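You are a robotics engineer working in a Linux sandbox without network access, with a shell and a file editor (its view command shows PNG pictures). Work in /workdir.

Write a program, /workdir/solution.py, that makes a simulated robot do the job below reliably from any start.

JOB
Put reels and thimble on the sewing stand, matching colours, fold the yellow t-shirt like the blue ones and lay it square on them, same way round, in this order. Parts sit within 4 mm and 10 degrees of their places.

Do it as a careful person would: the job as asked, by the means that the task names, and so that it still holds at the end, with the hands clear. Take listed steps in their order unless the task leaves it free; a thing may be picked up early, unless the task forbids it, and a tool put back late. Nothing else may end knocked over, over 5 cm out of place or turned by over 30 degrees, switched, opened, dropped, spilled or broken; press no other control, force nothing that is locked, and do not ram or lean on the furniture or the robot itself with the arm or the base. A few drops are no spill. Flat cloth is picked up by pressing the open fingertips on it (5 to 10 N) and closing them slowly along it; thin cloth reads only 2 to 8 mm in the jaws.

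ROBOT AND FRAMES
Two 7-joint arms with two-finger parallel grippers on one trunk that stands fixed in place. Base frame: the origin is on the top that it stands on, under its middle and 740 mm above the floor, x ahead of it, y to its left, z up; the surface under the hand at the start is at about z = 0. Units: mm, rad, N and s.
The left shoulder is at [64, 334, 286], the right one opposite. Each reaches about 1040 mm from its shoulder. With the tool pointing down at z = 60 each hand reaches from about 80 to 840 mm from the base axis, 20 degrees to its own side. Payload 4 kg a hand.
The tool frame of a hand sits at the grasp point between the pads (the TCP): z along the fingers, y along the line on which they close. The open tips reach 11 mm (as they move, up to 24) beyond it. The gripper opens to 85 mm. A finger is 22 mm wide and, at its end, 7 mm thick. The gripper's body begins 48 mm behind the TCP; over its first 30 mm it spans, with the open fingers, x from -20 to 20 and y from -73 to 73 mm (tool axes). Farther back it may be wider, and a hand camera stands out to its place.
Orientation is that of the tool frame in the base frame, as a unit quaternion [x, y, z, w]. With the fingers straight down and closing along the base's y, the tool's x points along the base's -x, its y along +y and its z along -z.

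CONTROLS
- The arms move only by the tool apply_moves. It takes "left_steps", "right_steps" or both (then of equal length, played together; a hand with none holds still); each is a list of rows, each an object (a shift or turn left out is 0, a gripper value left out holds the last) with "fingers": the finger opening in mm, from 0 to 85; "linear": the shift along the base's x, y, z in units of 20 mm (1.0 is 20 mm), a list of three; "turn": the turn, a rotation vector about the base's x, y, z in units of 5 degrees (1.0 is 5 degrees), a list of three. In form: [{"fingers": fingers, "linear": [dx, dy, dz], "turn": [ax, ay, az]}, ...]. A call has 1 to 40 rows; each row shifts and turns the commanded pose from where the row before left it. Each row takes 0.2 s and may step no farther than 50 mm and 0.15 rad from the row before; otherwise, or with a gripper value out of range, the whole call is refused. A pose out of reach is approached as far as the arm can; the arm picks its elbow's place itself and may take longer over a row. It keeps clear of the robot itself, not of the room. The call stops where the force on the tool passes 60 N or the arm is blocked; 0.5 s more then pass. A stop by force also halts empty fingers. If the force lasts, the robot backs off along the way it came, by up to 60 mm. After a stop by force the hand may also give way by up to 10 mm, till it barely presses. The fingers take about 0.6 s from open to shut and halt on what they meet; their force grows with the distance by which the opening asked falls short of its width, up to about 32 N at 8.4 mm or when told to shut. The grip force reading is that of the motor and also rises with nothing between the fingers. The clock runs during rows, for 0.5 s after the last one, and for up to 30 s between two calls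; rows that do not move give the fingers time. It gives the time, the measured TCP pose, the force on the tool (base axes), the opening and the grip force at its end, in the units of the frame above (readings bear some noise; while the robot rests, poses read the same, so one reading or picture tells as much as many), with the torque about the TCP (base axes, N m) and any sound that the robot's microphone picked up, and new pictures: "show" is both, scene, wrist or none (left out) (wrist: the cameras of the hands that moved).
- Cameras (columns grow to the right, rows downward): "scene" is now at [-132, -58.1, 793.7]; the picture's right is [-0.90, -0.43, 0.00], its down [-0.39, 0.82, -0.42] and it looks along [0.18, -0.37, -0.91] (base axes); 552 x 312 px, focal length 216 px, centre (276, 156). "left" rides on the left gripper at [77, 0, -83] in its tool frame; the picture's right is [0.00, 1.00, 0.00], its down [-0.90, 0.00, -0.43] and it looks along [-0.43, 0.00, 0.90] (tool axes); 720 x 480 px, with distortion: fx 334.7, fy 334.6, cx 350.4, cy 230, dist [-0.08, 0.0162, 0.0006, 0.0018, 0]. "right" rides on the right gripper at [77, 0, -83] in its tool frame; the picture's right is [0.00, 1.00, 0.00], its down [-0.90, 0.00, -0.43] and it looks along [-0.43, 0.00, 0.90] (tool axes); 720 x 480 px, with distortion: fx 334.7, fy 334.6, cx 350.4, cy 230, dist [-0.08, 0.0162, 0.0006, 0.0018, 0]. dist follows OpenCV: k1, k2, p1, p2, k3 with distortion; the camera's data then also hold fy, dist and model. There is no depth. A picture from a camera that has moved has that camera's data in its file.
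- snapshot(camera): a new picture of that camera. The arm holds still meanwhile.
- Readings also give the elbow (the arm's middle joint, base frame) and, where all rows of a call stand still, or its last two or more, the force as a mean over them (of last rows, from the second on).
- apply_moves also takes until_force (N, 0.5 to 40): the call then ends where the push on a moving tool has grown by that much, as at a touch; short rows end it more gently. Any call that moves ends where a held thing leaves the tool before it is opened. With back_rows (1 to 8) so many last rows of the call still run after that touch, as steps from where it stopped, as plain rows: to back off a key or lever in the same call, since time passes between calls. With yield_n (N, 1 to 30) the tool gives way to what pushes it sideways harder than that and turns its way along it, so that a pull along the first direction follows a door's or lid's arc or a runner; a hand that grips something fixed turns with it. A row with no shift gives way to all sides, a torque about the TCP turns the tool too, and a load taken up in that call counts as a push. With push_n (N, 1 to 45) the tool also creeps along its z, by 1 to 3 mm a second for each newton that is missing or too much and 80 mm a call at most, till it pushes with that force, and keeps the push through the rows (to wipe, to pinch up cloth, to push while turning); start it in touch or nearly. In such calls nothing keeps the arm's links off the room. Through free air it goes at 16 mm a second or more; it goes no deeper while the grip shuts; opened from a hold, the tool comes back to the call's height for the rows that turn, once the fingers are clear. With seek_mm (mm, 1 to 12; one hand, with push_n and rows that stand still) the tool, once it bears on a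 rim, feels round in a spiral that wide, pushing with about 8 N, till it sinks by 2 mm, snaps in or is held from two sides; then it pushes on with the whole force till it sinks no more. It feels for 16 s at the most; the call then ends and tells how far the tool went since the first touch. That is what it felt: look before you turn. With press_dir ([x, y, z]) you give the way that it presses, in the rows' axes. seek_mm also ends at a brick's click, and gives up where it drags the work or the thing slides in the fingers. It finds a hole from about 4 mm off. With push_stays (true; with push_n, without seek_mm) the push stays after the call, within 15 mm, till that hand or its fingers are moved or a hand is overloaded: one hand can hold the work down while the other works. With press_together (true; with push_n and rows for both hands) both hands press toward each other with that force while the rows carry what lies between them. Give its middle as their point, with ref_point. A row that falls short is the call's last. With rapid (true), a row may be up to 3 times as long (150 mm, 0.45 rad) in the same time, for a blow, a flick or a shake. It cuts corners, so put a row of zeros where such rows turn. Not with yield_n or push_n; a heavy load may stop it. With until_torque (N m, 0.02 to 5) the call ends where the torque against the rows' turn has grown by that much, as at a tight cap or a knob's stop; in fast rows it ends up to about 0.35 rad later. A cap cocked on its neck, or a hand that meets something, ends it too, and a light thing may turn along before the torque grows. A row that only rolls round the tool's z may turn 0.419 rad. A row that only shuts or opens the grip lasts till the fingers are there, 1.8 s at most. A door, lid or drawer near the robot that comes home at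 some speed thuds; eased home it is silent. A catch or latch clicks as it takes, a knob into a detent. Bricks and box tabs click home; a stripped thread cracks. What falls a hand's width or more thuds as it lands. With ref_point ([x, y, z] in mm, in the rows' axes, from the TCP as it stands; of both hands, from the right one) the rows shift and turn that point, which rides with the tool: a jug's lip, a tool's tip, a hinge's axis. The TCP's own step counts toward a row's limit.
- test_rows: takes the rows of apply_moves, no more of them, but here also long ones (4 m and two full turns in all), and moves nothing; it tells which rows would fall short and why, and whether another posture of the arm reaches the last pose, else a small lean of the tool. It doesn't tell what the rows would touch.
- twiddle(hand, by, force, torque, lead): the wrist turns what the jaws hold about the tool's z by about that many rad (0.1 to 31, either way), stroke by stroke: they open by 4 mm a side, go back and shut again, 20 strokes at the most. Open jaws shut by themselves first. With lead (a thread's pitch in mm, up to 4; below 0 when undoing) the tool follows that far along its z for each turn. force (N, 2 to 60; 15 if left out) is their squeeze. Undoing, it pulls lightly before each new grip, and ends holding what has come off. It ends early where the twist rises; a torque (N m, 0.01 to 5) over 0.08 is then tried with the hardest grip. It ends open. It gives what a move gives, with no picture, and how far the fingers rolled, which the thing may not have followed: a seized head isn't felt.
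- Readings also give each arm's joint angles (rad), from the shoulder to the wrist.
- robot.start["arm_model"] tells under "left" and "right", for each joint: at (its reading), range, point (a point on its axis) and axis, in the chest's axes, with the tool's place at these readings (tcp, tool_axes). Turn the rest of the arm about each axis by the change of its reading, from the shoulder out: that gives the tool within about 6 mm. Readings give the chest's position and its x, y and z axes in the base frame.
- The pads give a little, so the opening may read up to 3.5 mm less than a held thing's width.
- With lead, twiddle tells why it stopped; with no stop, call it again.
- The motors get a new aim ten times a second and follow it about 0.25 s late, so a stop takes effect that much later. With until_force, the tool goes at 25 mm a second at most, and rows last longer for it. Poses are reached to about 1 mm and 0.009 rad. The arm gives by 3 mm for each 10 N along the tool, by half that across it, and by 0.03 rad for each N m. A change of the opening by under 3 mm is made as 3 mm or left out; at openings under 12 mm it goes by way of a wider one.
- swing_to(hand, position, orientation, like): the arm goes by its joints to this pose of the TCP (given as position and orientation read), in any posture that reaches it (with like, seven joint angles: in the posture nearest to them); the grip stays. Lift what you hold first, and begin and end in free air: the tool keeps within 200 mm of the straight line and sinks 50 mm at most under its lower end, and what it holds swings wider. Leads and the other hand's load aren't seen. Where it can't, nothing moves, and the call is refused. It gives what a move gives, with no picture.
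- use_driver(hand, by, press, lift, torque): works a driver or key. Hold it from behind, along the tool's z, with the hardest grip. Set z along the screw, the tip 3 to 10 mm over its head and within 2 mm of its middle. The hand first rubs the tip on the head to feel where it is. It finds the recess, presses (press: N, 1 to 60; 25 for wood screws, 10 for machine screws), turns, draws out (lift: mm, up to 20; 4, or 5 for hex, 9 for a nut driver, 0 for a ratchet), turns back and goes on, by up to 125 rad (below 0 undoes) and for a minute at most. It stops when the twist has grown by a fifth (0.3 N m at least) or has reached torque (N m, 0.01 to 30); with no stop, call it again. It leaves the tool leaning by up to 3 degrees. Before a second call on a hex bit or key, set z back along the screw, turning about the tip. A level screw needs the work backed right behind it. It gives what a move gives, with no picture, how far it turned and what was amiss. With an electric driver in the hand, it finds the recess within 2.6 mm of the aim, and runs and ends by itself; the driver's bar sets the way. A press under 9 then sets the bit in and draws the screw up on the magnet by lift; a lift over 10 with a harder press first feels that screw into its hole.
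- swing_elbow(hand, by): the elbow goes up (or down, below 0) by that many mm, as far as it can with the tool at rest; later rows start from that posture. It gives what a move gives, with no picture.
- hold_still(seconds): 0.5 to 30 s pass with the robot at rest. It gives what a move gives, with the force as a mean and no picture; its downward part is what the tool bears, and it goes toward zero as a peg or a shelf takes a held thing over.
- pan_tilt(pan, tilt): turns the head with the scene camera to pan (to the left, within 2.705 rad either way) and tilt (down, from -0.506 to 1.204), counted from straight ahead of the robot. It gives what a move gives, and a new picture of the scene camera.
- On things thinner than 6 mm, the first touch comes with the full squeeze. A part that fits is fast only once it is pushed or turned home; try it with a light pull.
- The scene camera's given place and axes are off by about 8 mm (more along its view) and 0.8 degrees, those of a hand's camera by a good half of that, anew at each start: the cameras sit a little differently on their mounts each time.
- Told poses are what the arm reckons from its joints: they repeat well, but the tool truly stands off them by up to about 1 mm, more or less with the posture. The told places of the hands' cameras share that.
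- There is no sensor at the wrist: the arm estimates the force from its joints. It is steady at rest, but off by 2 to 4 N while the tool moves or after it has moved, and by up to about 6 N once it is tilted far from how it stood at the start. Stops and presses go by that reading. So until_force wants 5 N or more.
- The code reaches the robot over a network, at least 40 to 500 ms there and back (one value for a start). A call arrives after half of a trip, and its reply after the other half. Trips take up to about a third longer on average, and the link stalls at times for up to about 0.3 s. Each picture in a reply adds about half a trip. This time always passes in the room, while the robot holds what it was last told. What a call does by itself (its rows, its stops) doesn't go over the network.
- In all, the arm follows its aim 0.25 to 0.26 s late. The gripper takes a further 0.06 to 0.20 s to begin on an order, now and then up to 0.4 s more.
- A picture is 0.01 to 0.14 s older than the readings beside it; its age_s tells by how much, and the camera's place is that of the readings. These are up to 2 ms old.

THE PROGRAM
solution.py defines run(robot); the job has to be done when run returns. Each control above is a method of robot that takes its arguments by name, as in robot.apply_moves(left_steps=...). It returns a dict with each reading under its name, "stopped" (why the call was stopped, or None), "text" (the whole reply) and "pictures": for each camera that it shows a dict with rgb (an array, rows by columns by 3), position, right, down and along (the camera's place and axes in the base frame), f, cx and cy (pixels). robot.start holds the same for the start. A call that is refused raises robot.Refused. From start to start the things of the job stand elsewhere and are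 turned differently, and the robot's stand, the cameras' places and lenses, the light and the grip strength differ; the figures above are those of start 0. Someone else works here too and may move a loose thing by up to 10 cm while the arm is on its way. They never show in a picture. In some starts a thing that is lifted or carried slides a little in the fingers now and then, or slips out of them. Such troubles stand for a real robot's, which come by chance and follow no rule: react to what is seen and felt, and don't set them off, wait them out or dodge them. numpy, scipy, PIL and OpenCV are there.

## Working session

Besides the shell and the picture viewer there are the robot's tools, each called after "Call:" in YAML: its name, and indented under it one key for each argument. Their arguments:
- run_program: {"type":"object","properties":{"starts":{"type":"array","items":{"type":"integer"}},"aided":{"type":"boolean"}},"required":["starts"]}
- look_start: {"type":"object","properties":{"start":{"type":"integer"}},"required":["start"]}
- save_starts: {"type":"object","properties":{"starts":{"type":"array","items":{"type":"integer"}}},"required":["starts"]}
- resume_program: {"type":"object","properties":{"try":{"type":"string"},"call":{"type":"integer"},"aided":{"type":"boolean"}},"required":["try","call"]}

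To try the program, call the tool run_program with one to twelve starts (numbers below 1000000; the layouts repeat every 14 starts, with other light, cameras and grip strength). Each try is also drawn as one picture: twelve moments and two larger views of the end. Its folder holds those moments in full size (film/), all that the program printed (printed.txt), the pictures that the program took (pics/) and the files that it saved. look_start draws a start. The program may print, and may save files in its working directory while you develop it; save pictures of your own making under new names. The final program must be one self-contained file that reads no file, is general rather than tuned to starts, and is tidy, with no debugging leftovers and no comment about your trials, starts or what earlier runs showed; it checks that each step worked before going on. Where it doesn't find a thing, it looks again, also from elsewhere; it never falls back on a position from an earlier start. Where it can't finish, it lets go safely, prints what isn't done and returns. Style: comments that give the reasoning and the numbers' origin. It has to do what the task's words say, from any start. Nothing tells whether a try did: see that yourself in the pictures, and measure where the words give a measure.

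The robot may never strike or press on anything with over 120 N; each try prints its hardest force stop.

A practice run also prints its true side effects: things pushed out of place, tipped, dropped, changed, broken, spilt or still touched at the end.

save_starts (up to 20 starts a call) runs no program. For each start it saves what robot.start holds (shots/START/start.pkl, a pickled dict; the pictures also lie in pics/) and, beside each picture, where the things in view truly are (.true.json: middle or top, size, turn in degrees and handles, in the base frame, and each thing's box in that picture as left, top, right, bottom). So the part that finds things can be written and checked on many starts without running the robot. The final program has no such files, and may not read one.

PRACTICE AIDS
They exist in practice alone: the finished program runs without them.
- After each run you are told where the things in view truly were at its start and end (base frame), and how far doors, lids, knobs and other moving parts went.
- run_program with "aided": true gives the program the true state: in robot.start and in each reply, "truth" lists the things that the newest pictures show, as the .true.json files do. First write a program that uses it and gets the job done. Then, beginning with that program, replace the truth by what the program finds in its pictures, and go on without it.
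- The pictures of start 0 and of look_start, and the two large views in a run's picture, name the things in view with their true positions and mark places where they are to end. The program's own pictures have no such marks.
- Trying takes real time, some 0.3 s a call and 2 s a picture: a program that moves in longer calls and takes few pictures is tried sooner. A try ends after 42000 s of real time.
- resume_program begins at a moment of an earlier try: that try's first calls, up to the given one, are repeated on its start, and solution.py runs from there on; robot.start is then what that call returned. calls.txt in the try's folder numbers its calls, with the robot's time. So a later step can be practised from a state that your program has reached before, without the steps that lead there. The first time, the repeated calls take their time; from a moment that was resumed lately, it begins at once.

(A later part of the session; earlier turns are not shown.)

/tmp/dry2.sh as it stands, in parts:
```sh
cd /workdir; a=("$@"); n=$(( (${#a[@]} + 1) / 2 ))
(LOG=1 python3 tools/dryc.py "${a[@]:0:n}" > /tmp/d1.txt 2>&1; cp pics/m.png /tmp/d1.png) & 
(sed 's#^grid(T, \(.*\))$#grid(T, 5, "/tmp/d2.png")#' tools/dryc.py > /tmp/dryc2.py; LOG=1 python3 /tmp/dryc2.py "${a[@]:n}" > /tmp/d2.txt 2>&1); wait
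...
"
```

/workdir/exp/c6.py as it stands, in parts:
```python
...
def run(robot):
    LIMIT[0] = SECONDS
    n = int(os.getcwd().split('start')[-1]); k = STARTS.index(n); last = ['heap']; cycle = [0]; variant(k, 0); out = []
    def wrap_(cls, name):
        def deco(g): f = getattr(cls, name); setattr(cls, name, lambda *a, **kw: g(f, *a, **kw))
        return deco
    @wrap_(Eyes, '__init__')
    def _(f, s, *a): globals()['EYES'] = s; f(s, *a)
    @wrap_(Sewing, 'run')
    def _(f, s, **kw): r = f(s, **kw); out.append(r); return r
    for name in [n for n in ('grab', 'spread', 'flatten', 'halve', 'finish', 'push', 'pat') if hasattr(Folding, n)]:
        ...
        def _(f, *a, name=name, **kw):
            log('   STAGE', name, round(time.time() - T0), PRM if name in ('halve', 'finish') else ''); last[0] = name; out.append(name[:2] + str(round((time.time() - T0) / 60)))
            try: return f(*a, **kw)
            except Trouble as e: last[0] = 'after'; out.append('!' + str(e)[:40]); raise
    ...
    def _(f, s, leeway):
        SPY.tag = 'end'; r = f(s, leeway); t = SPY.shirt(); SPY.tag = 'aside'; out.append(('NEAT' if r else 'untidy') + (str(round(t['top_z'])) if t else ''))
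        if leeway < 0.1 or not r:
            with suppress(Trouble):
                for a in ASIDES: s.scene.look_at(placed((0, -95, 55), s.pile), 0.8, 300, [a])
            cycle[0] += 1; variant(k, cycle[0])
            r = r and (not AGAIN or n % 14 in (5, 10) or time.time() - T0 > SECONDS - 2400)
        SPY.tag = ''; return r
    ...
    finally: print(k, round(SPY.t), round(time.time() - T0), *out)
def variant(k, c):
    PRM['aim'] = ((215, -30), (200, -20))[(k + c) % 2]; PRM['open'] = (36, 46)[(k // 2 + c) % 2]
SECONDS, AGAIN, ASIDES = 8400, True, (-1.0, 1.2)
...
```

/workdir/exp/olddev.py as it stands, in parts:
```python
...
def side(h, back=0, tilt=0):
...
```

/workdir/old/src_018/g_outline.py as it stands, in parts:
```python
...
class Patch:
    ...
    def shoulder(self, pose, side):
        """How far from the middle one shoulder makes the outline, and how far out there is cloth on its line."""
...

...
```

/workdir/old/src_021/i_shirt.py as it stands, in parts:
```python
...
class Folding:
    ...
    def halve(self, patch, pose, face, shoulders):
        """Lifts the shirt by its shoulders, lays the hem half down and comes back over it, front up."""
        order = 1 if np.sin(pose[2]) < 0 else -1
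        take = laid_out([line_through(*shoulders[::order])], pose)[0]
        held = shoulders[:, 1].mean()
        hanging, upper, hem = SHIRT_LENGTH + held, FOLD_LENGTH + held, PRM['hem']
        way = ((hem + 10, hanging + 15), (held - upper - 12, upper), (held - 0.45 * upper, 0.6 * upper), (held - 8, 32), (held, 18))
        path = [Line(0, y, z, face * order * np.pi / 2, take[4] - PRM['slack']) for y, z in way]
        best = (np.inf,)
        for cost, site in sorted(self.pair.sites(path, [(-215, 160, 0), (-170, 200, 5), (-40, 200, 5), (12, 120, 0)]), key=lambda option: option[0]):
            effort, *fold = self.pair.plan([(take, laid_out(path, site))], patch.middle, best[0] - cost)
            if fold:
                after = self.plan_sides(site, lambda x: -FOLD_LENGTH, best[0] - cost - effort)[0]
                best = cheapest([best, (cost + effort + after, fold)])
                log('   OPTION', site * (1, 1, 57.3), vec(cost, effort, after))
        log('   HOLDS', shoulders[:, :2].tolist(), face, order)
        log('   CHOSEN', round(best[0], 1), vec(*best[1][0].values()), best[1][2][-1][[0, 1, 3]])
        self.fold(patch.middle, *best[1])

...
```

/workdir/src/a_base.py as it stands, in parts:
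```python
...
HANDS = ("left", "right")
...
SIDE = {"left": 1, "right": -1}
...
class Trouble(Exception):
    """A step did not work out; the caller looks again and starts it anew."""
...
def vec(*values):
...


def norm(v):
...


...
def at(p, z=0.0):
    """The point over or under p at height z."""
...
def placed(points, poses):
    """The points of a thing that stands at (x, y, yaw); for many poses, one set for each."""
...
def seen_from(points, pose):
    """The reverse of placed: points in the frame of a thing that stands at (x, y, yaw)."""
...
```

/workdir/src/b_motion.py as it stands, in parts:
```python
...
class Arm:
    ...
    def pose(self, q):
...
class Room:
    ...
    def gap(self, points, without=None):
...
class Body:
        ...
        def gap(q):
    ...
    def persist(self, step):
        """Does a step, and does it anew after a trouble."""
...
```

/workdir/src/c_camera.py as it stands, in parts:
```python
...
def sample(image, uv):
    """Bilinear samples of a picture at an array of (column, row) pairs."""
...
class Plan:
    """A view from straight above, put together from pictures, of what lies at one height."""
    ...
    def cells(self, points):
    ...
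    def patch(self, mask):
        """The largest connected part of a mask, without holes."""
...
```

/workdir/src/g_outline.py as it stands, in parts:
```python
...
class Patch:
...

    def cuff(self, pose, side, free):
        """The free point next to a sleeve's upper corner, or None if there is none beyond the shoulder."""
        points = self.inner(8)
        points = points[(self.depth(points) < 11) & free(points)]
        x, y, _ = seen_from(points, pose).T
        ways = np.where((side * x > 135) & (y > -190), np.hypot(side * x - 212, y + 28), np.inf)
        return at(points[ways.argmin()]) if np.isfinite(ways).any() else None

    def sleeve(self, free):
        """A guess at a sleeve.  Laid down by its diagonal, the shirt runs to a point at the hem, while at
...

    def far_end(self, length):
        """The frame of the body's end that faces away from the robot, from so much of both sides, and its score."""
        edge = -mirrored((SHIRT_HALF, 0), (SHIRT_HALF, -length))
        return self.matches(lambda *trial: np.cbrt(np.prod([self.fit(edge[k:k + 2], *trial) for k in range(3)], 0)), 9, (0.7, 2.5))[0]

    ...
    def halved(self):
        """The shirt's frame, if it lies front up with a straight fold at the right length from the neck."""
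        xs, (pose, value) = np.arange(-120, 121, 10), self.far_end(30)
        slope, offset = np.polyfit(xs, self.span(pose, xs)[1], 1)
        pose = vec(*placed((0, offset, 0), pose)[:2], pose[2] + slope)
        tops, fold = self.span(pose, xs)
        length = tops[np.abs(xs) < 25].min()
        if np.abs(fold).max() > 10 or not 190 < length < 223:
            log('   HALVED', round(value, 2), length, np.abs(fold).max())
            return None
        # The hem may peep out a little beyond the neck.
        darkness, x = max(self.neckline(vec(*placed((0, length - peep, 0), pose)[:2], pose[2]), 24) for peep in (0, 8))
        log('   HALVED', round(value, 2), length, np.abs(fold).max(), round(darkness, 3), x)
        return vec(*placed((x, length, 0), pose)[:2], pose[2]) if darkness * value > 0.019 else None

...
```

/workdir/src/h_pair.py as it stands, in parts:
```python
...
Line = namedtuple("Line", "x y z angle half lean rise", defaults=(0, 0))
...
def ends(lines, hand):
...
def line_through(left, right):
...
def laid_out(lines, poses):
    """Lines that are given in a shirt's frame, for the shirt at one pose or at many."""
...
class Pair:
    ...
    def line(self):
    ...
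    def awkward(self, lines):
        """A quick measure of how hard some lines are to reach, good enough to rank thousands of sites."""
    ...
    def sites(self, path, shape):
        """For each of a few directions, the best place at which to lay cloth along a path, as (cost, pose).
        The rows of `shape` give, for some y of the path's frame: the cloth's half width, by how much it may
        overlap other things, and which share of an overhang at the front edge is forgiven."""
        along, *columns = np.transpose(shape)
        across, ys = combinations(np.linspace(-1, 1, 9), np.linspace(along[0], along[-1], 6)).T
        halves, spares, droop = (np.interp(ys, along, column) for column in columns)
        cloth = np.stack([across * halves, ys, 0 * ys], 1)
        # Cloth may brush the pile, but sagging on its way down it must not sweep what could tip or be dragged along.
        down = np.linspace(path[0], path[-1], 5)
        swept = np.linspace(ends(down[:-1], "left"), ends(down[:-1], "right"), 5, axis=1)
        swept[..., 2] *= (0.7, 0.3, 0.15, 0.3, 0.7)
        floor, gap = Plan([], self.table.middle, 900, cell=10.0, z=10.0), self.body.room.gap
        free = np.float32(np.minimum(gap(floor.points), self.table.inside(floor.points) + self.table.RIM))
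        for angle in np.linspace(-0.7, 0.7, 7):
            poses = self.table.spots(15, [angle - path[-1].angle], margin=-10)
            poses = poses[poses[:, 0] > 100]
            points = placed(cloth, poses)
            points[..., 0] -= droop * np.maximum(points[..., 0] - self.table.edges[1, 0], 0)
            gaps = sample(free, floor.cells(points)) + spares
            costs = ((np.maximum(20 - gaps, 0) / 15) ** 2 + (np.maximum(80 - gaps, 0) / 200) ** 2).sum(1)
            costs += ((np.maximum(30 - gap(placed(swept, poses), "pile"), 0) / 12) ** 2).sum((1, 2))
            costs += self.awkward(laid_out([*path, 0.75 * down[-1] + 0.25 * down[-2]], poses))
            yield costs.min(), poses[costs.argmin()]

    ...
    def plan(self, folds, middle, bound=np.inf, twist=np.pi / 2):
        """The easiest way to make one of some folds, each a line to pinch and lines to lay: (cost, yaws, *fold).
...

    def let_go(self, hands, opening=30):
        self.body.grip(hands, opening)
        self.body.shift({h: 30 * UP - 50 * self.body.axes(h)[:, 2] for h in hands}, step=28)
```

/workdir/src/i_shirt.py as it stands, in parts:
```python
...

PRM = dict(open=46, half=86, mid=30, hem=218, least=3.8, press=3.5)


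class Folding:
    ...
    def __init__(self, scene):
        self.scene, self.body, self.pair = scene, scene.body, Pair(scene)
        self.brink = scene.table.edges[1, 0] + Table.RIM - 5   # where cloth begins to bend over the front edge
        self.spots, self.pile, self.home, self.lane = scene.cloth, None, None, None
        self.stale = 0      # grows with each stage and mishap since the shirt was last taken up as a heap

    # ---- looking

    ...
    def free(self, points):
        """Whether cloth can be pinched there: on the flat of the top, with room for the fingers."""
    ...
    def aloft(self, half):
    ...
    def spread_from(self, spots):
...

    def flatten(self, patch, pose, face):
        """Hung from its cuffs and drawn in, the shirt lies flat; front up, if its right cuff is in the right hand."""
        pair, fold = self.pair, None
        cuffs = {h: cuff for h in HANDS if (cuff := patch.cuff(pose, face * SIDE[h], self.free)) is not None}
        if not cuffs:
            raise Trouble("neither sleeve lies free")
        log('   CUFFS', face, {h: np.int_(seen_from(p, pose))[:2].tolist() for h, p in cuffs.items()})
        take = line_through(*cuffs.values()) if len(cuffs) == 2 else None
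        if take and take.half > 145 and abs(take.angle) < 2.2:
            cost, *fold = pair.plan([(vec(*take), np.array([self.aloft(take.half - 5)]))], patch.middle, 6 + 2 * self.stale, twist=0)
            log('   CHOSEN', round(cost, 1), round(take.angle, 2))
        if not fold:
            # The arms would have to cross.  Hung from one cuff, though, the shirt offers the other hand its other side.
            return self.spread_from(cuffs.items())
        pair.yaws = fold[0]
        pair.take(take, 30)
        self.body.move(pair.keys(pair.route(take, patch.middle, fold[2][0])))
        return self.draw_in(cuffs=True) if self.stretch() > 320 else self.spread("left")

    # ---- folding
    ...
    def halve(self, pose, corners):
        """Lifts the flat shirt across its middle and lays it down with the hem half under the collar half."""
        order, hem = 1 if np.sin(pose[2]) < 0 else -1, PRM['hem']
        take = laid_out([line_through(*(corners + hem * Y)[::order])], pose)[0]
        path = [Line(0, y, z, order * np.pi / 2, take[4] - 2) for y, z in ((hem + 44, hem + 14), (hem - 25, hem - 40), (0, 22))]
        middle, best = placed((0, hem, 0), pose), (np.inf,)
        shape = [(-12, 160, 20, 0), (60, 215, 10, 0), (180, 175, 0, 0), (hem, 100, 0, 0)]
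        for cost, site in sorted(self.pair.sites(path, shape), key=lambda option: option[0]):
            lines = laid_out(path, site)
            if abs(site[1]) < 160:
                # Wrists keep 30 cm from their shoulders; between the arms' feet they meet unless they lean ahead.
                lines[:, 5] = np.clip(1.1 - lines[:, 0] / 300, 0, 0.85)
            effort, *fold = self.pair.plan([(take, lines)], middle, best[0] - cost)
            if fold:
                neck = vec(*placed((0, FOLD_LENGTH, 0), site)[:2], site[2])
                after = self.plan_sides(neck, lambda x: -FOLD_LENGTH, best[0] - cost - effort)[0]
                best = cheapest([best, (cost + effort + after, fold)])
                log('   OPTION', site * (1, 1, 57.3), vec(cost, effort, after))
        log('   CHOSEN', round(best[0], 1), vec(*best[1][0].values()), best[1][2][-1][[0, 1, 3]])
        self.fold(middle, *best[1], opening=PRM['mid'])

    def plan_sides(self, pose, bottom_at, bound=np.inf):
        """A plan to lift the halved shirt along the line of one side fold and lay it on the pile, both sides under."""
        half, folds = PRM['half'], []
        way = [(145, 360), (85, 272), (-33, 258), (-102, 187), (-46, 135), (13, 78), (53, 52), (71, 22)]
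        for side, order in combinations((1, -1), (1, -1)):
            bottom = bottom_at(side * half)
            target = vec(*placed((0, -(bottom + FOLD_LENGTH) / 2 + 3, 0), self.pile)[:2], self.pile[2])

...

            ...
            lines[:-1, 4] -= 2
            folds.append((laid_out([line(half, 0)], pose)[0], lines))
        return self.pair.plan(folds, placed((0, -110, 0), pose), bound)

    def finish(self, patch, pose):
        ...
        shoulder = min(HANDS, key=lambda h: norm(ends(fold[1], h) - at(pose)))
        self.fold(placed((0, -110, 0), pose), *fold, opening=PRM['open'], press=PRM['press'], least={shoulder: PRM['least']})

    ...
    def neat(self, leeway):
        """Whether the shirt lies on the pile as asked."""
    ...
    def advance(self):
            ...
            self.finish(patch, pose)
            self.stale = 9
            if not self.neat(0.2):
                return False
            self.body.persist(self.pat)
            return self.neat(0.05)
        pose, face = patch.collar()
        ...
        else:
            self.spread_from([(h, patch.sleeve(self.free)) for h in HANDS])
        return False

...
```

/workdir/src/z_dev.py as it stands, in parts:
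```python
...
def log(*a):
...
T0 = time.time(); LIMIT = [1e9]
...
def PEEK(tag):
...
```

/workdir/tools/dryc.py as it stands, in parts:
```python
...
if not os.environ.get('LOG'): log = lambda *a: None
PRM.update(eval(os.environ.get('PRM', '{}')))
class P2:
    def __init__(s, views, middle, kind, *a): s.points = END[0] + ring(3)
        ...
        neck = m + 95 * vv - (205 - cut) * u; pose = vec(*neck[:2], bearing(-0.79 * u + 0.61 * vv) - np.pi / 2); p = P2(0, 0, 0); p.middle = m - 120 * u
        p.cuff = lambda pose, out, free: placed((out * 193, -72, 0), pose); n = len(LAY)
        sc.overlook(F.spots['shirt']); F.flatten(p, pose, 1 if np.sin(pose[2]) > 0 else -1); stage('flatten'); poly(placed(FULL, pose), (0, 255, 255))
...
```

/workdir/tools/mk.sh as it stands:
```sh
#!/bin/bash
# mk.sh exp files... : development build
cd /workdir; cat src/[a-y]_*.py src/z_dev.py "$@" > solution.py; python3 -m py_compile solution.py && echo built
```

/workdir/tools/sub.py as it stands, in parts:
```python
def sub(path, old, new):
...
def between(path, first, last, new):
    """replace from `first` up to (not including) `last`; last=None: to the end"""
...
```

```bash
cd /workdir && cat > /tmp/e3.py <<'E'
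exec(open('/workdir/tools/sub.py').read())
between('g_outline', '    def cuff(self, pose, side, free):', '    def far_end(', '''    def edging(self):
        """Points just inside the outline, where a pinch catches the edge."""
        return self.plan.points[np.abs(self.depths - 9.5) < 1.5] * (1, 1, 0)

    def on_sleeve(self, pose, aim, free):
        """The free point of a sleeve's edge next to an aim in the shirt's frame; None if there is none beyond the shoulder."""
        points = self.edging()
        x, y, _ = seen_from(points, pose).T
        ways = np.where((np.sign(aim[0]) * x > 135) & (y > -190) & free(points), np.hypot(x - aim[0], y - aim[1]), np.inf)
        return points[ways.argmin()] if np.isfinite(ways).any() else None

    def cuff(self, free):
        """A guess at a cuff: a sharp corner 7 to 14 cm from a notch like the armpit.  Laid down, sleeves point ahead."""
        def filled(spots, blur):
            return sample(cv2.GaussianBlur(np.float32(self.depths > 0), (0, 0), blur / self.plan.cell), self.plan.cells(spots))

        points, rim = self.edging(), self.rim[::3]
        notch = (filled(rim, 20) * (np.abs(norm(points[:, None] - rim) - 105) < 35)).max(1)
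        return points[np.argmax(notch - 2 * filled(points, 55) + points[:, 0] / 2000 + 5 * free(points))]

''')
sub('g_outline', 'darkness * value > 0.019', 'darkness * value > 0.016')
sub('i_shirt', 'patch.sleeve(self.free)', 'patch.cuff(self.free)')
between('i_shirt', '    def flatten(self, patch, pose, face):', '        pair.yaws = fold[0]', '''    def flatten(self, patch, pose, face):
        """Hung from its sleeves and drawn in, the shirt lies flat; front up, if its right sleeve is in the right hand."""
        def sleeves(x, y):
            return {h: p for h in HANDS if (p := patch.on_sleeve(pose, (face * SIDE[h] * x, y), self.free)) is not None}

        # Held at the cuffs, the shoulders would flop over as far as the chest; so it is held halfway along the sleeves.
        pair, fold, grips, cuffs = self.pair, None, sleeves(212, -28), sleeves(290, -70)
        if not grips:
            raise Trouble("neither sleeve lies free")
        log('   CUFFS', face, {h: np.int_(seen_from(p, pose))[:2].tolist() for h, p in grips.items()})
        take = line_through(*grips.values()) if len(grips) == 2 else None
        if take and take.half > 145 and abs(take.angle) < 2.2:
            cost, *fold = pair.plan([(vec(*take), np.array([self.aloft(take.half - 5)]))], patch.middle, 6 + 2 * self.stale, twist=0)
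            log('   CHOSEN', round(cost, 1), round(take.angle, 2))
        if not fold:
            # The arms would have to cross.  Hung from the tip of one sleeve, though, the shirt offers its other side.
            reach = {h: norm(p - at(pose)) for h, p in cuffs.items()}
            return self.spread_from([(h, p) for h, p in cuffs.items() if reach[h] > max(reach.values()) - 20])
''')
sub('h_pair', '''            costs += self.awkward(laid_out([*path''', '''            costs += ((np.maximum(10 - gap(placed(taut, poses)), 0) / 10) ** 2).sum(1)
            costs += self.awkward(laid_out([*path''')
between('h_pair', '        # Cloth may brush the pile, but', '        floor, gap = Plan(', '''        # Sagging cloth may brush the pile, but not what could tip; the stretched edge would drag anything along.
        down = np.linspace(path[0], path[-1], 5)
        *swept, taut = np.linspace(ends(down, "left"), ends(down, "right"), 5, axis=1)
        swept = np.array(swept) * [(1, 1, sag) for sag in (0.7, 0.3, 0.15, 0.3, 0.7)]
''')
sub('tools/dryc.py', 'p.cuff = lambda pose, out, free: placed((out * 193, -72, 0), pose)', 'p.on_sleeve = lambda pose, aim, free: placed((np.sign(aim[0]) * 180, -62, 0), pose)')
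E
python3 /tmp/e3.py; tools/mk.sh exp/c6.py; bash /tmp/dry2.sh 7:0 11:0 8:0 7:1 5:0 10:0;  python3 -c "
import cv2,numpy as np
a=cv2.imread('/tmp/d1.png');b=cv2.imread('/tmp/d2.png')
w=a.shape[1]*3//5
cv2.imwrite('pics/m.png',np.vstack([a[:,:w],b[:,:w]]))"
```

```text
built

7:0 | out 4 | grab 33 S18.5 [240.5 -53.5 25.  0.2 260. | spread 57 C0.2 -0.42 S10.6 [180.5 261.5 68.  -0.5 193. | flatten 81 C7.0 [-1.6  1.6] [525.5 186.5   0.7] | halve 105 C7.4 [1.6 1.6] [512.4  63.1  -0.9] [232.  -13.3   1.8] | finish 161  JUMP 0.8 | pat 205 | out 222 
11:0 | out 4 | grab 29 S5.6 [ 147.5 -362.5  68.   0.  260.   0.   0. ] | spread 56 C1.2 -0.66 S7.3 [ 162.5 -317.5  25.   0.2 193.   0.   0. ] | flatten 81 C26.3 [-1.6 -1.6] [ 342.5 -167.5    0.5] | halve 100 C5.5 [1.6 1.6] [ 301.3 -284.6   -1.1] [234.5  25.6  -1.5] | finish 147  ARMS 17 16/15 | pat 190 | out 203 
8:0 | out 3 | grab 26 S2.3 [ 143.5 -321.5  25.   0.  260.   0.   0. ] | spread 50 C2.0 -0.66 S4.5 [ 158.5 -321.5  25.   0.2 193.   0.   0. ] | flatten 76 C6.9 [-1.6 -1.6] [ 398.5 -276.5    0.2] | halve 97 C3.9 [1.6 1.6] [ 291.5 -213.5   -1.3] [262.2 134.4  -1.8] | finish 148  ARMS 19 13/15 | pat 196 | out 212 
7:1 | out 4 | grab 33 S18.5 [240.5 -53.5 25.  0.2 260. | spread 57 C0.4 0.89 S11.4 [180.5 261.5 68.  -0.5 193. | flatten 86 C7.0 [-1.6  1.6] [525.5 186.5   0.7] | halve 116 C7.4 [1.6 1.6] [512.4  63.1  -0.9] [232.  -13.3   1.8] | finish 171  JUMP 0.8 | pat 216 | out 232 
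5:0 | out 10 | grab 38 S10.4 [ 162.5 -143.5 105.   0.2 260.   0.   0. ] | spread 63 C2.3 -0.42 S10.9 [162.5 -53.5 25.  0.2 193. | flatten 88 C15.8 [-1.6  1.6] [342.5  51.5   0.2] | halve 109 C7.4 [1.6 1.6] [275.3 -52.9  -1.3] [239.2 461.1  -1.4] | finish 165  ARMS 18 13/15  ARMS 18 13/15 | pat 207 | out 225 
10:0 | out 28 | grab 54 S10.1 [170.5 156.5 105.  -0.2 260. | spread 79 C1.5 -0.89 S10.9 [170.5 -53.5 25.  0.2 193. | flatten 105 C17.8 [-1.6  1.6] [350.5  51.5   0.2] | halve 126 C11.0 [-1.6 -1.6] [283.3 -52.9   1.8] [232.  466.1   1.2] | finish 183 | pat 219 | out 241 
```

View /workdir/pics/m.png

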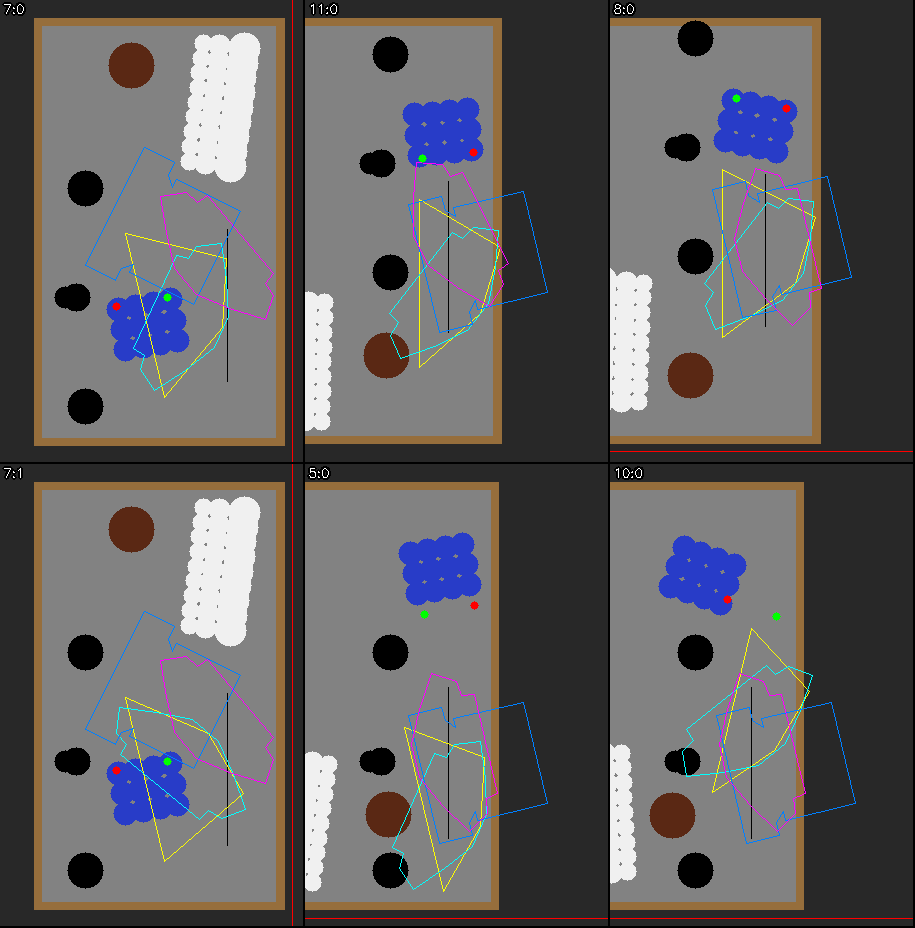

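```bash
cd /workdir && cat > /tmp/e4.py <<'E'
exec(open('/workdir/tools/sub.py').read())
sub('h_pair', "((np.maximum(10 - gap(placed(taut, poses)), 0) / 10) ** 2).sum(1)", "15 * (gap(placed(taut, poses)).min(1) < 12)")
sub('h_pair', '''        *swept, taut = np.linspace(ends(down, "left"), ends(down, "right"), 5, axis=1)
        swept = np.array(swept) * [(1, 1, sag) for sag in (0.7, 0.3, 0.15, 0.3, 0.7)]
''', '''        *swept, taut = np.linspace(ends(down, "left"), ends(down, "right"), 9, axis=1)
        swept = np.array(swept)[:, ::2] * [(1, 1, sag) for sag in (0.7, 0.3, 0.15, 0.3, 0.7)]
''')
E
python3 /tmp/e4.py; tools/mk.sh exp/c6.py; bash /tmp/dry2.sh 7:0 11:0 8:0 0:0 1:0 2:0 3:0 4:0 6:0 9:0 12:0 13:0 5:0 10:0; cat src/f_parts.py
```

```text
built

7:0 | out 4 | grab 33 S20.2 [270.5 21.5 68.  0. 260. | spread 57 C0.6 -0.66 | TROUBLE the shirt lies on something 59 
11:0 | out 4 | grab 29 S5.6 [ 147.5 -362.5  68.   0.  260.   0.   0. ] | spread 56 C1.2 -0.66 S7.3 [ 162.5 -317.5  25.   0.2 193.   0.   0. ] | flatten 81 C26.3 [-1.6 -1.6] [ 342.5 -167.5    0.5] | halve 100 C5.5 [1.6 1.6] [ 301.3 -284.6   -1.1] [234.5  25.6  -1.5] | finish 147  ARMS 17 16/15 | pat 190 | out 203 
8:0 | out 3 | grab 26 S2.3 [ 143.5 -321.5  25.   0.  260.   0.   0. ] | spread 50 C2.0 -0.66 S4.5 [ 158.5 -321.5  25.   0.2 193.   0.   0. ] | flatten 76 C6.9 [-1.6 -1.6] [ 398.5 -276.5    0.2] | halve 97 C3.9 [1.6 1.6] [ 291.5 -213.5   -1.3] [262.2 134.4  -1.8] | finish 148  ARMS 19 13/15 | pat 196 | out 212 
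0:0 | out 3 | grab 26 S1.6 [ 155.5 -287.5  25.   0.  260.   0.   0. ] | spread 52 C2.4 -0.66 S2.8 [ 170.5 -317.5  25.   0.2 193.   0.   0. ] | flatten 91 C3.9 [-1.6 -1.6] [ 410.5 -212.5    0.5] | halve 113 C2.1 [ 1.6 -1.6] [ 369.3 -329.6    2. ] [303.6  -4.2   1.2] | finish 156  ARMS -5 6/5  ARMS 9 6/5 | pat 188 | out 196 
1:0 | out 3 | grab 26 S4.1 [ 256.5 -291.5  68.   0.5 260.   0.   0. ] | spread 52 C0.2 -0.19 S4.2 [ 196.5 -276.5  25.   0.  193.   0.   0. ] | flatten 75 C3.2 [-1.6  1.6] [ 496.5 -306.5    0. ] | halve 94 C3.8 [ 1.6 -1.6] [ 407.  -220.5    1.6] [338.8 123.7   1.5] | finish 136  ARMS 15 11/14 | pat 169 | out 175 
2:0 | out 3 | grab 27 S1.9 [ 218.5 -321.5  25.   0.2 260.   0.   0. ] | spread 53  ARMS -1 13/3  ARMS 14 13/3 C0.4 -0.42 S2.0 [ 173.5 -306.5  25.   0.2 193.   0.   0. ] | flatten 76 C3.7 [-1.6 -1.6] [ 428.5 -171.5    0.7] | halve 94 C2.7 [ 1.6 -1.6] [ 415.4 -294.9    2.3] [308.7   2.5   1.8] | finish 138  ARMS -8 6/4 | pat 167 | out 171 
3:0 | out 5 | grab 32 S4.6 [ 248.5 -366.5  68.   0.5 260.   0.   0. ] | spread 56 C0.1 -0.19 S3.5 [ 233.5 -366.5  25.   0.5 193.   0.   0. ] | flatten 78 C4.7 [-1.6 -1.6] [ 473.5 -306.5    0.2] | halve 96 C3.2 [ 1.6 -1.6] [ 366.5 -243.5    1.8] [252.3  59.3   1.5] | finish 150 | pat 179 | out 183 
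4:0 | out 5 | grab 32 S5.0 [ 256.5 -374.5  68.   0.5 260.   0.   0. ] | spread 56 C0.2 -0.19 S5.5 [ 286.5 -404.5  25.   0.7 193.   0.   0. ] | flatten 79 C3.7 [-1.6 -1.6] [ 496.5 -314.5    0.2] | halve 98 C3.1 [ 1.6 -1.6] [ 389.5 -251.5    1.8] [286.1  51.1   1.4] | finish 147 | pat 176 | out 179 
6:0 | out 3 | grab 27 S1.6 [ 144.5 -291.5  25.   0.  260.   0.   0. ] | spread 51 C2.1 -0.66 S2.1 [ 174.5 -321.5  25.   0.2 193.   0.   0. ] | flatten 77  ROOM -7 r15@269,-552,102 C4.4 [-1.6 -1.6] [ 429.5 -171.5    0.7] | halve 96 C3.1 [ 1.6 -1.6] [ 416.4 -294.9    2.3] [221.8  34.1   1. ] | finish 149  ARMS 16 6/5 | pat 195 | out 210 
9:0 | out 4 | grab 31 S2.1 [ 196.5 -344.5  25.   0.2 260.   0.   0. ] | spread 59  ARMS -8 13/3 C0.4 -0.42 S3.3 [ 211.5 -344.5  25.   0.2 193.   0.   0. ] | flatten 82 C2.5 [-1.6 -1.6] [ 496.5 -344.5    0. ] | halve 100 C1.0 [ 1.6 -1.6] [ 407.  -258.5    1.6] [373.4  60.5   1.2] | finish 153 | pat 182 | out 185 
12:0 | out 3 | grab 26 S3.7 [ 219.5 -336.5  25.   0.5 260.   0.   0. ] | spread 51 C0.2 -0.19 S2.2 [ 174.5 -306.5  25.   0.2 193.   0.   0. ] | flatten 76 C5.0 [-1.6 -1.6] [ 429.5 -186.5    0.7] | halve 95 C3.3 [ 1.6 -1.6] [ 416.4 -309.9   -0.9] [276.5 -11.8  -1. ] | finish 132 | pat 162 | out 166 
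13:0 | out 5 | grab 29 S2.1 [ 204.5 -351.5  25.   0.2 260.   0.   0. ] | spread 54 C0.3 -0.42 S2.9 [ 189.5 -351.5  25.   0.2 193.   0.   0. ] | flatten 79 C2.8 [-1.6 -1.6] [ 474.5 -351.5    0. ] | halve 97 C1.0 [ 1.6 -1.6] [ 385.  -265.5    1.6] [351.   61.    1.3] | finish 145 | pat 175 | out 180 
5:0 | out 10 | grab 38 S10.4 [ 162.5 -143.5 105.   0.2 260.   0.   0. ] | spread 63 C2.3 -0.42 S10.9 [162.5 -53.5 25.  0.2 193. | flatten 88 C15.8 [-1.6  1.6] [342.5  51.5   0.2] | halve 109 C7.4 [1.6 1.6] [275.3 -52.9  -1.3] [239.2 461.1  -1.4] | finish 165  ARMS 18 13/15  ARMS 18 13/15 | pat 207 | out 225 
10:0 | out 28 | grab 54 S10.1 [170.5 156.5 105.  -0.2 260. | spread 79 C1.5 -0.89 S10.9 [170.5 -53.5 25.  0.2 193. | flatten 105 C17.8 [-1.6  1.6] [350.5  51.5   0.2] | halve 126 C11.0 [-1.6 -1.6] [283.3 -52.9   1.8] [232.  466.1   1.2] | finish 183 | pat 219 | out 241 

# ---------------------------------------------------------------- reels and thimble

LEANS = (0, -0.2, 0.2, -0.35, 0.4, 0.55, 0.7)   # close to its own foot an arm can only come in leaning
# A quarter turn that starts at this lean keeps both camera and wrist 30 mm over the top.
TIPPING_LEAN = -0.6
CARRY = POST_TOP + 22               # height of a carried part's foot; it may slide 20 mm in the fingers


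def grip_reach(height, lean):
    """How far beyond the TCP a part's middle sits when the 22 mm wide fingertips stay 2.5 mm over its foot."""
    return finger_reach(25) - (height / 2 - 2.5 - 11 * np.sin(abs(lean))) / np.cos(lean)


def best_yaw(body, hand, centre, lean, reach, fingers):
    """The cost of the easiest way round to hold a round part at a place, and that grip."""
    keys = [Key(centre, leaning(yaw, lean), fingers, EXACT, reach) for yaw in YAWS]
    return cheapest((grip_cost(body, hand, key), key) for key in keys)


def held_pose(view, R, part):
    """Where a part sits in the fingers, which let it slide and swing only in their own plane."""
    def poses(trials):
        return (part.centre + trials[:, :1] * R[:, 0] + trials[:, 1:2] * R[:, 2],
                Rot.from_rotvec(trials[:, 2:] * R[:, 1]).apply(part.axis))

    def score(trials):
        doubt = 0.012 if part.name == "thimble" else 0.002  # the gleam on brass has edges of its own
        return (edge_strength(view, part_edges(view, part.name, *poses(trials), 0.9), True)
                - doubt * np.minimum(norm(trials * (1, 1, 30)), 12))

    trials = combinations(np.arange(-8, 8.1, 0.7), np.arange(-4, 18.1, 0.7), np.arange(-0.36, 0.37, 0.06))
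    best = climb(score, trials[score(trials).argmax()], (1, 1, 0.07))[0]
    return Part(part.name, *(a[0] for a in poses(best[None])))


class Sewing:
    """Puts each reel on the pin of its colour, then the thimble on the post."""

    def __init__(self, scene, views):
        self.scene, self.body, self.table = scene, scene.body, scene.table
        self.stand = find_stand(views, self.table)
        self.glimpsed = [p.centre for p in upright_parts(views, self.table)]
        self.parts, self.lost = {}, {}
        self.hand = self.origin = self.width = None

    # ---- knowing where things are

    def name_parts(self):
        """The survey shows the reels from above and to 1 cm; their threads need a closer look from aside."""
        def off_stand(point):
            return norm(at(point - self.stand.middle)) > STAND_RADIUS + 8

        while self.glimpsed:
            spot = self.glimpsed.pop()
            if off_stand(spot) and all(norm(p.centre - spot) > 18 for p in self.parts.values()):
                found = upright_parts([self.scene.look_at(spot, 0.5, 290)], self.table, spot)
                self.parts.update((p.name, p) for p in found if p.name != "reel" and off_stand(p.centre))

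    def note_room(self, wanted=None):
        things = [(*p.centre[:2], size(p.name)[0] / 2, size(p.name)[1]) for p in self.parts.values() if p.name != wanted]
        things += [(*seat[:2], REEL_RADIUS, DECK + REEL_HEIGHT) for seat in self.stand.seats.values()]
        things += [(*self.stand.middle[:2], r, z) for r, z in ((STAND_RADIUS, DECK), (THIMBLE_RADIUS, POST_TOP + 5))]
        self.body.room.things["sewing"] = things

    def goal(self, name):
        """The middle of a part in its place; the thimble hangs on the post 6 mm under the post's top."""
        if name == "thimble":
            return at(self.stand.middle, POST_TOP - 6)
        return self.stand.seats[name] + REEL_HEIGHT / 2 * UP

    def missing(self, variant):
        """Finds the stand anew and gives the parts that are not in their places on it."""
        self.stand = self.stand or find_stand(self.scene.survey(variant), self.table)
        if self.stand:
            view = self.scene.look_at(self.stand.middle, 0.22, 260)
            self.stand = find_stand([view], self.table, self.stand.middle) or stand_again(view, self.stand)
        if not self.stand:
            raise Trouble("the stand is not to be seen")
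        self.note_room()
        names = []
        for name in (*THREADS, "thimble"):
            part = part_again(view, Part(name, self.goal(name), UP))
            top, kind = (ring(6, 9), YELLOW) if name == "thimble" else (ring(9, REEL_HEIGHT / 2), WOOD | BROWN)
            if not part or norm(part.centre - self.goal(name)) > 4 or share([view], part.centre + top, kind) < 0.7:
                names.append(name)
        return names

    def search(self, name, variant):
        """Finds a part anew in whatever pose it lies: about where it was lost, else anywhere on the top."""
        def spots():
            if name in self.lost:
                yield self.lost.pop(name)
            yield from peaks(*likely_poses(self.scene.survey(variant), self.table, self.stand, name), 0.12, 150)[:3]

        for spot in spots():
            for _ in range(2):  # far off the middle of the pictures the pose is too rough
                views = [self.scene.look_at(at(spot, 15), 0.5, 280)]
                views.append(self.scene.look_at(at(spot, 15), 0.5, 280, bearing(views[0].eye - spot[:3]) + vec(2, -2)))
                part = stray_part(views, self.table, self.stand, name, spot)
                if not part or norm(part.centre[:2] - spot[:2]) < 90:
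                    break
                spot = part.centre
            if part:
                return self.way_round(part) if name == "thimble" else part
        raise Trouble(f"the {name} part is not to be seen")

    def way_round(self, thimble):
        """Points the thimble's axis to its dome: the other end shows its dark inside."""
        def light(end):
            spot = thimble.centre + THIMBLE_HEIGHT / 2 * end
            view = self.scene.look_at(spot, 0.2, 200) if end[2] > 0.7 else self.scene.look_at(spot, 0.75, 220, [bearing(end)])
            disc = spot + np.vstack([ring(2), ring(5)]) @ facing(view, spot, end)
            return np.median(sample(view.colour, view.project(disc))[:, 2])

        # From above, the dome is at least as bright as the top, and the inside half as bright at most.
        other = np.log(0.7) if thimble.axis[2] > 0.7 else light(-thimble.axis)
        return thimble._replace(axis=thimble.axis * np.sign(light(thimble.axis) - other))

    # ---- handling

    def holding(self):
        return abs(self.body.opening(self.hand) + 2 - self.width) < 4  # the pads give by about 2 mm

    def pick(self, part, take):
        """Takes a part up after a last look from just above; gives it as it sits in the tool frame."""
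        body, hand = self.body, self.hand
        view = self.scene.look_from(hand, take._replace(p=take.p + 70 * UP), take._replace(p=take.p + 45 * UP))
        seen = part_again(view, part)
        if not seen or (part.name in THREADS and thread_colour(view, seen) not in (None, part.name)):
            raise Trouble(f"the {part.name} part is not where it was")
        way = seen.centre - body.position(hand, take.reach)
        body.shift({hand: at(way)})
        body.shift({hand: way[2] * UP}, step=5, until_force=10)
        self.width, R = extent(part, take.R[:, 1]), body.axes(hand)
        if norm(body.position(hand, take.reach) - seen.centre) > 5:
            raise Trouble("the fingers met something on their way down")
        body.grip([hand], self.width - 10)
        if not self.holding():
            raise Trouble(f"the {part.name} part is not in the fingers")
        held = Part(part.name, (seen.centre - body.position(hand)) @ R * (1, 0, 1), part.axis @ R)
        self.origin = Key(body.position(hand), R, take.fingers, EXACT)
        body.shift({hand: (CARRY + extent(part, UP) / 2 - seen.centre[2]) * UP}, step=30)
        return held

    def set_down(self, put):
        body, hand = self.body, self.hand
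        over = put._replace(fingers=None)
        body.travel(hand, over._replace(p=put.p + CARRY * UP), over._replace(p=put.p + 22 * UP))
        body.shift({hand: (put.p - body.position(hand, put.reach))[2] * UP}, step=4, until_force=7)
        self.let_go(put.fingers)

    def let_go(self, opening):
        body, hand = self.body, self.hand
        body.grip([hand], *np.minimum((body.opening(hand) + 5, opening), 85))
        self.origin = None
        body.shift({hand: max(140 - body.position(hand)[2], 1) * UP}, step=25)

    def tip(self, part):
        """Turns a fallen part toward upright by a quarter; from a cramped place it is only moved into the open."""
        body, plans = self.body, []
        for hand in HANDS:
            for quarter, yaw in enumerate(bearing(part.axis) + YAWS[::4]):
                turns = part.axis[2] < -0.7 or quarter == 0 or (quarter == 2 and part.name in THREADS)
                for lean in LEANS + (TIPPING_LEAN,) * int(turns):
                    R = leaning(yaw, lean)
                    take = Key(part.centre, R, extent(part, R[:, 1]) + 14, EXACT, grip_reach(extent(part, UP), lean))
                    plans.append((grip_cost(body, hand, take) + (lean != TIPPING_LEAN) * (1 + abs(lean)), hand, lean, quarter, take))
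        _, self.hand, lean, quarter, take = cheapest(plans)
        spot = self.scene.open_spot(self.hand, part.centre)
        if lean == TIPPING_LEAN:
            height = sum(size(part.name)) - extent(part, UP)
            take = take._replace(reach=max(take.reach, grip_reach(height, lean + np.pi / 2)))
            put = best_yaw(body, self.hand, at(spot, height / 2), lean + np.pi / 2, take.reach, take.fingers)[1]
        else:
            put = best_yaw(body, self.hand, at(spot, extent(part, UP) / 2), TIPPING_LEAN, take.reach, take.fingers)[1]
            put = put._replace(R=leaning(bearing(put.R[:, 0]) + quarter * np.pi / 2, lean))
        body.make_way(self.hand, [take, put])
        self.pick(part, take)
        self.set_down(put)

    def seat(self, part):
        """Takes an upright part to its place."""
        body, (width, height), plans = self.body, size(part.name), []
        for lean in LEANS:
            for hand in sorted(HANDS, key=lambda h: norm(body.arm[h].shoulder - self.stand.middle)):
                if not plans or cheapest(plans)[0] > 0.25 + 3 * lean ** 2:
                    cost, take = best_yaw(body, hand, part.centre, lean, grip_reach(height, lean), width + 22)
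                    more, put = best_yaw(body, hand, self.goal(part.name), lean, take.reach, width + 12)
                    plans.append((cost + more + 3 * lean ** 2, hand, take, put))
        _, self.hand, take, put = cheapest(plans)
        body.make_way(self.hand, [take, put])
        held = self.pick(part, take)
        body.travel(self.hand, put._replace(p=at(put.p, CARRY + height / 2), fingers=None))
        for _ in range(4):
            held, home = self.insert(held)
            if home:
                return self.let_go(put.fingers)
            body.shift({self.hand: 15 * UP})
        raise Trouble(f"the {part.name} part does not go onto its place")

    def insert(self, held):
        """One go from just over the place.  Part and stand are measured in one picture, so its errors cancel."""
        body, hand, name = self.body, self.hand, held.name
        view, tcp, R = self.scene.eyes.look(hand), body.position(hand), body.axes(hand)
        (width, height), top = size(name), POST_TOP if name == "thimble" else PIN_TOP
        part = held_pose(view, R, Part(name, tcp + R @ held.centre, R @ held.axis))
        held = Part(name, (part.centre - tcp) @ R, part.axis @ R)
        if not self.holding() or (name in THREADS and thread_colour(view, part) not in (None, name)):
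            raise Trouble(f"the fingers do not hold the {name} part")
        view.cover(part.centre + np.vstack([ring(width / 2 + 1, z) for z in (-height / 2, height)]))
        stand = stand_again(view, self.stand)
        if not stand:
            raise Trouble("the stand is not where it was")
        self.stand, depth = stand, top + height / 2 - self.goal(name)[2]

        def way():
            return self.goal(name) - body.position(hand) - body.axes(hand) @ held.centre

        R = Rot.from_rotvec(np.cross(part.axis, UP)).as_matrix() @ R
        body.move({hand: Key(self.goal(name) + (depth + 5) * UP - R @ held.centre, R, None, EXACT)}, step=15)
        body.shift({hand: at(way())})
        body.shift({hand: (way()[2] - 1) * UP}, step=4, until_force=7)
        log('   DOWN', way())
        if -way()[2] > depth / 2 and self.holding():
            body.play({hand: [{}] * 2}, push_n=9, seek_mm=4, press_dir=[0, 0, -1])
            log('   SEEK', way())
        return held, -way()[2] < depth / 2  # from half way on it can only slide home

    def fetch(self, name, variant):
        """One step for a part: onto the stand if it is upright, else toward upright.  Tells whether it is on."""
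        self.note_room(name)
        part = self.parts.pop(name, None) or self.search(name, variant)
        if part.axis[2] > 0.7 and norm(part.centre - self.goal(name)) < 4:
            return True
        try:
            (self.seat if part.axis[2] > 0.7 else self.tip)(part)
        except Trouble:
            if self.origin and self.holding():
                self.body.unjam()
                self.set_down(self.origin)
            else:
                self.let_go(self.body.opening(self.hand) + 5)
            raise
        finally:
            self.lost[name] = self.body.position(self.hand)
        return part.axis[2] > 0.7

    def run(self, doubt=False):
        """Gives the parts that are not in their places at the end.  In doubt, it first looks which are."""
        names, doubt, checked = [*THREADS, "thimble"], doubt or not self.stand, False
        tries = dict.fromkeys(names, 0)
        for step in range(24):
            try:
                self.body.unjam()
                if doubt:
                    names, doubt, checked = self.missing(step), False, True
                self.name_parts()
                name = next((name for name in names if tries[name] < 7), None)
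                if not name and checked:
                    break
                doubt, checked = not name, False
                if name:
                    tries[name] += 1
                    if self.fetch(name, tries[name]):
                        names.remove(name)
            except Trouble as trouble:
                log('   TROUBLE', trouble)
                doubt = True
        return names
```

```bash
cd /workdir && cat > /tmp/e5.py <<'E'
exec(open('/workdir/tools/sub.py').read())
sub('i_shirt', "PRM = dict(open=46, half=86, mid=30, hem=218, least=3.8, press=3.5)\n", '''# Where the folds are pinched.  A pinch gathers up some cloth, so they lie a little off the blue shirts' sizes.
WAIST = 218.0       # from the hem
SIDE_FOLD = 86.0    # from the middle of the neck
''')
between('i_shirt', "        order, hem = 1 if", "        for cost, site in sorted(self.pair.sites", '''        order = 1 if np.sin(pose[2]) < 0 else -1
        take = laid_out([line_through(*(corners + WAIST * Y)[::order])], pose)[0]
        # Hem and neck touch down together, and are drawn on by 3 cm so that they lie straight.
        way = ((WAIST + 44, WAIST + 14), (WAIST - 25, WAIST - 40), (0, 22))
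        path = [Line(0, y, z, order * np.pi / 2, take[4] - 2) for y, z in way]
        middle, best = placed((0, WAIST, 0), pose), (np.inf,)
        shape = [(-12, 160, 20, 0), (60, 215, 10, 0), (180, 175, 0, 0), (WAIST, 100, 0, 0)]
''')
sub('i_shirt', "opening=PRM['mid'])", "opening=30)")
sub('i_shirt', "        half, folds = PRM['half'], []\n", '''        # The hanging side lands on the pile and is laid out as far as its other edge; from there the hands
        # come back over it.  (x, z) of that way, where x points to the pinched side:
''')
sub('i_shirt', "(71, 22)]\n", "(71, 22)]\n        folds = []\n")
sub('i_shirt', "bottom_at(side * half)", "bottom_at(side * SIDE_FOLD)")
sub('i_shirt', "line(half, 0)", "line(SIDE_FOLD, 0)")
sub('i_shirt', "opening=PRM['open'], press=PRM['press'], least={shoulder: PRM['least']})", "opening=46, press=3.5, least={shoulder: 3.8})")
sub('i_shirt', '''            self.stale = 9
            if not self.neat(0.2):
                return False
            self.body.persist(self.pat)
            return self.neat(0.05)''', '''            # With each fold, a little more of the margin for measuring is given up, down to the job's own limits.
            self.stale, self.leeway = 9, min(self.leeway + 0.05, 0.25)
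            if not self.neat(self.leeway + 0.2):    # patting mends that much
                return False
            self.body.persist(self.pat)
            return self.neat(self.leeway)''')
sub('i_shirt', "as a heap\n", "as a heap\n        self.leeway = 0\n")
sub('tools/dryc.py', "PRM.update(eval(os.environ.get('PRM', '{}')))\n", "")
s = open('exp/c6.py').read()
s = s.replace(", PRM if name in ('halve', 'finish') else ''", "").replace(" variant(k, 0);", "").replace("; variant(k, cycle[0])", "")
s = s[:s.index('def variant')] + '''SECONDS, AGAIN, ASIDES = 9000, True, ()
STARTS = [61, 75, 80, 94, 81, 95, 63, 77, 92, 202, 82, 83]
'''
s = s.replace("r = r and (not AGAIN or n % 14 in (5, 10) or time.time() - T0 > SECONDS - 2400)", "r = r and (not AGAIN or n % 14 in (5, 10) or time.time() - T0 > SECONDS - 2400) or n % 14 in (5, 10) and time.time() - T0 > SECONDS - 3300")
open('exp/c7.py', 'w').write(s)
E
python3 /tmp/e5.py; grep -n PRM src/*.py exp/c7.py; cat > tools/final.sh <<'E'
#!/bin/bash
cd /workdir; cat src/[a-y]_*.py | grep -vE "^\s*(log|PEEK)\(" > ${1:-solution.py}; python3 -m py_compile ${1:-solution.py} && echo built; grep -nE "\blog\(|PEEK|PRM|truth" ${1:-solution.py} | grep -v np.log; wc ${1:-solution.py}
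E
chmod +x tools/final.sh; tools/final.sh /tmp/final.py; tools/mk.sh exp/c7.py; bash /tmp/dry2.sh 7:1 10:0; cat src/a_base.py
```

```text
built
549:        # Colours are kept as log(R/G), log(G/B) and log brightness, each taken
  2115  14481 113007 /tmp/final.py
built

7:1 | out 4 | grab 33 S20.2 [270.5 21.5 68.  0. 260. | spread 57 C0.4 0.66 S10.6 [180.5 261.5 68.  -0.5 193. | flatten 82 C7.0 [-1.6  1.6] [ 570.5 -278.5   -0.5] | halve 104 C6.4 [-1.6 -1.6] [ 451.9 -315.     1.1] [232.  -13.3  -1.4] | finish 173  ARMS 1 6/2 | pat 221 | out 236 
10:0 | out 28 | grab 54 S10.1 [170.5 156.5 105.  -0.2 260. | spread 79 C1.5 -0.89 S10.9 [170.5 -53.5 25.  0.2 193. | flatten 105 C17.8 [-1.6  1.6] [350.5  51.5   0.2] | halve 126 C11.0 [-1.6 -1.6] [283.3 -52.9   1.8] [232.  466.1   1.2] | finish 183 | pat 219 | out 241 from collections import namedtuple
from contextlib import suppress
from copy import copy

import cv2
import numpy as np
from scipy import ndimage
from scipy.optimize import least_squares, linear_sum_assignment
from scipy.spatial import cKDTree
from scipy.spatial.transform import Rotation as Rot

HANDS = ("left", "right")
OTHER = {"left": "right", "right": "left"}
SIDE = {"left": 1, "right": -1}
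X, Y, UP = np.eye(3)


class Trouble(Exception):
    """A step did not work out; the caller looks again and starts it anew."""


# ---------------------------------------------------------------- geometry

def vec(*values):
    return np.array(values, float)


def norm(v):
    return np.linalg.norm(v, axis=-1)


def unit(v):
    v = np.asarray(v, float)
    return v / (norm(v)[..., None] + 1e-12)


def at(p, z=0.0):
    """The point over or under p at height z."""
    return vec(p[0], p[1], z)


def wrap(angle):
    return (angle + np.pi) % (2 * np.pi) - np.pi


def bearing(v):
    return np.arctan2(v[1], v[0])


def toward(angle):
    return vec(np.cos(angle), np.sin(angle), 0)


def pointing(yaw, pitch):
    return np.stack([np.cos(yaw) * np.cos(pitch), np.sin(yaw) * np.cos(pitch), np.sin(pitch)], -1)


def turn(axis, angle):
    return Rot.from_rotvec(unit(axis) * angle).as_matrix()


def turn_between(first, second):
    """Rotation vector, in base axes, that takes one orientation to another."""
    return Rot.from_matrix(second @ first.T).as_rotvec()


def tool_axes(fingers, camera):
    """Orientation with the fingers along one direction and the camera to the side of another."""
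    z = unit(fingers)
    x = unit(camera - z * (z @ camera))
    return np.stack([x, np.cross(z, x), z], 1)


def ring(radius, z=0.0, count=12):
    angles = np.arange(count) * 2 * np.pi / count
    return np.stack([radius * np.cos(angles), radius * np.sin(angles), np.full(count, z, float)], 1)


def combinations(*ranges):
    """One row for each way to take a value from every range."""
    return np.stack(np.meshgrid(*ranges, indexing="ij"), -1).reshape(-1, len(ranges)).astype(float)


def placed(points, poses):
    """The points of a thing that stands at (x, y, yaw); for many poses, one set for each."""
    points, poses = np.asarray(points, float), np.asarray(poses, float)
    x, y, yaw = (poses[..., k].reshape(poses.shape[:-1] + (1,) * (points.ndim - 1)) for k in range(3))
    u, v, w = np.moveaxis(points, -1, 0)
    return np.stack([x + u * np.cos(yaw) - v * np.sin(yaw), y + u * np.sin(yaw) + v * np.cos(yaw), w + 0 * x], -1)


def seen_from(points, pose):
    """The reverse of placed: points in the frame of a thing that stands at (x, y, yaw)."""
    return (points - at(pose)) @ turn(UP, pose[2])


def cheapest(options):
    return min(options, key=lambda option: option[0])


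def climb(score, start, spans, rounds=4):
    """The best of ever finer grids about `start`, and its score."""
    steps = combinations(*[(0, -0.5, 0.5, -1, 1) if span else (0,) for span in spans]) * spans
    for k in range(rounds):
        trials = start + steps * 0.45 ** k
        values = score(trials)
        start = trials[values.argmax()]
    return start, values.max()
```

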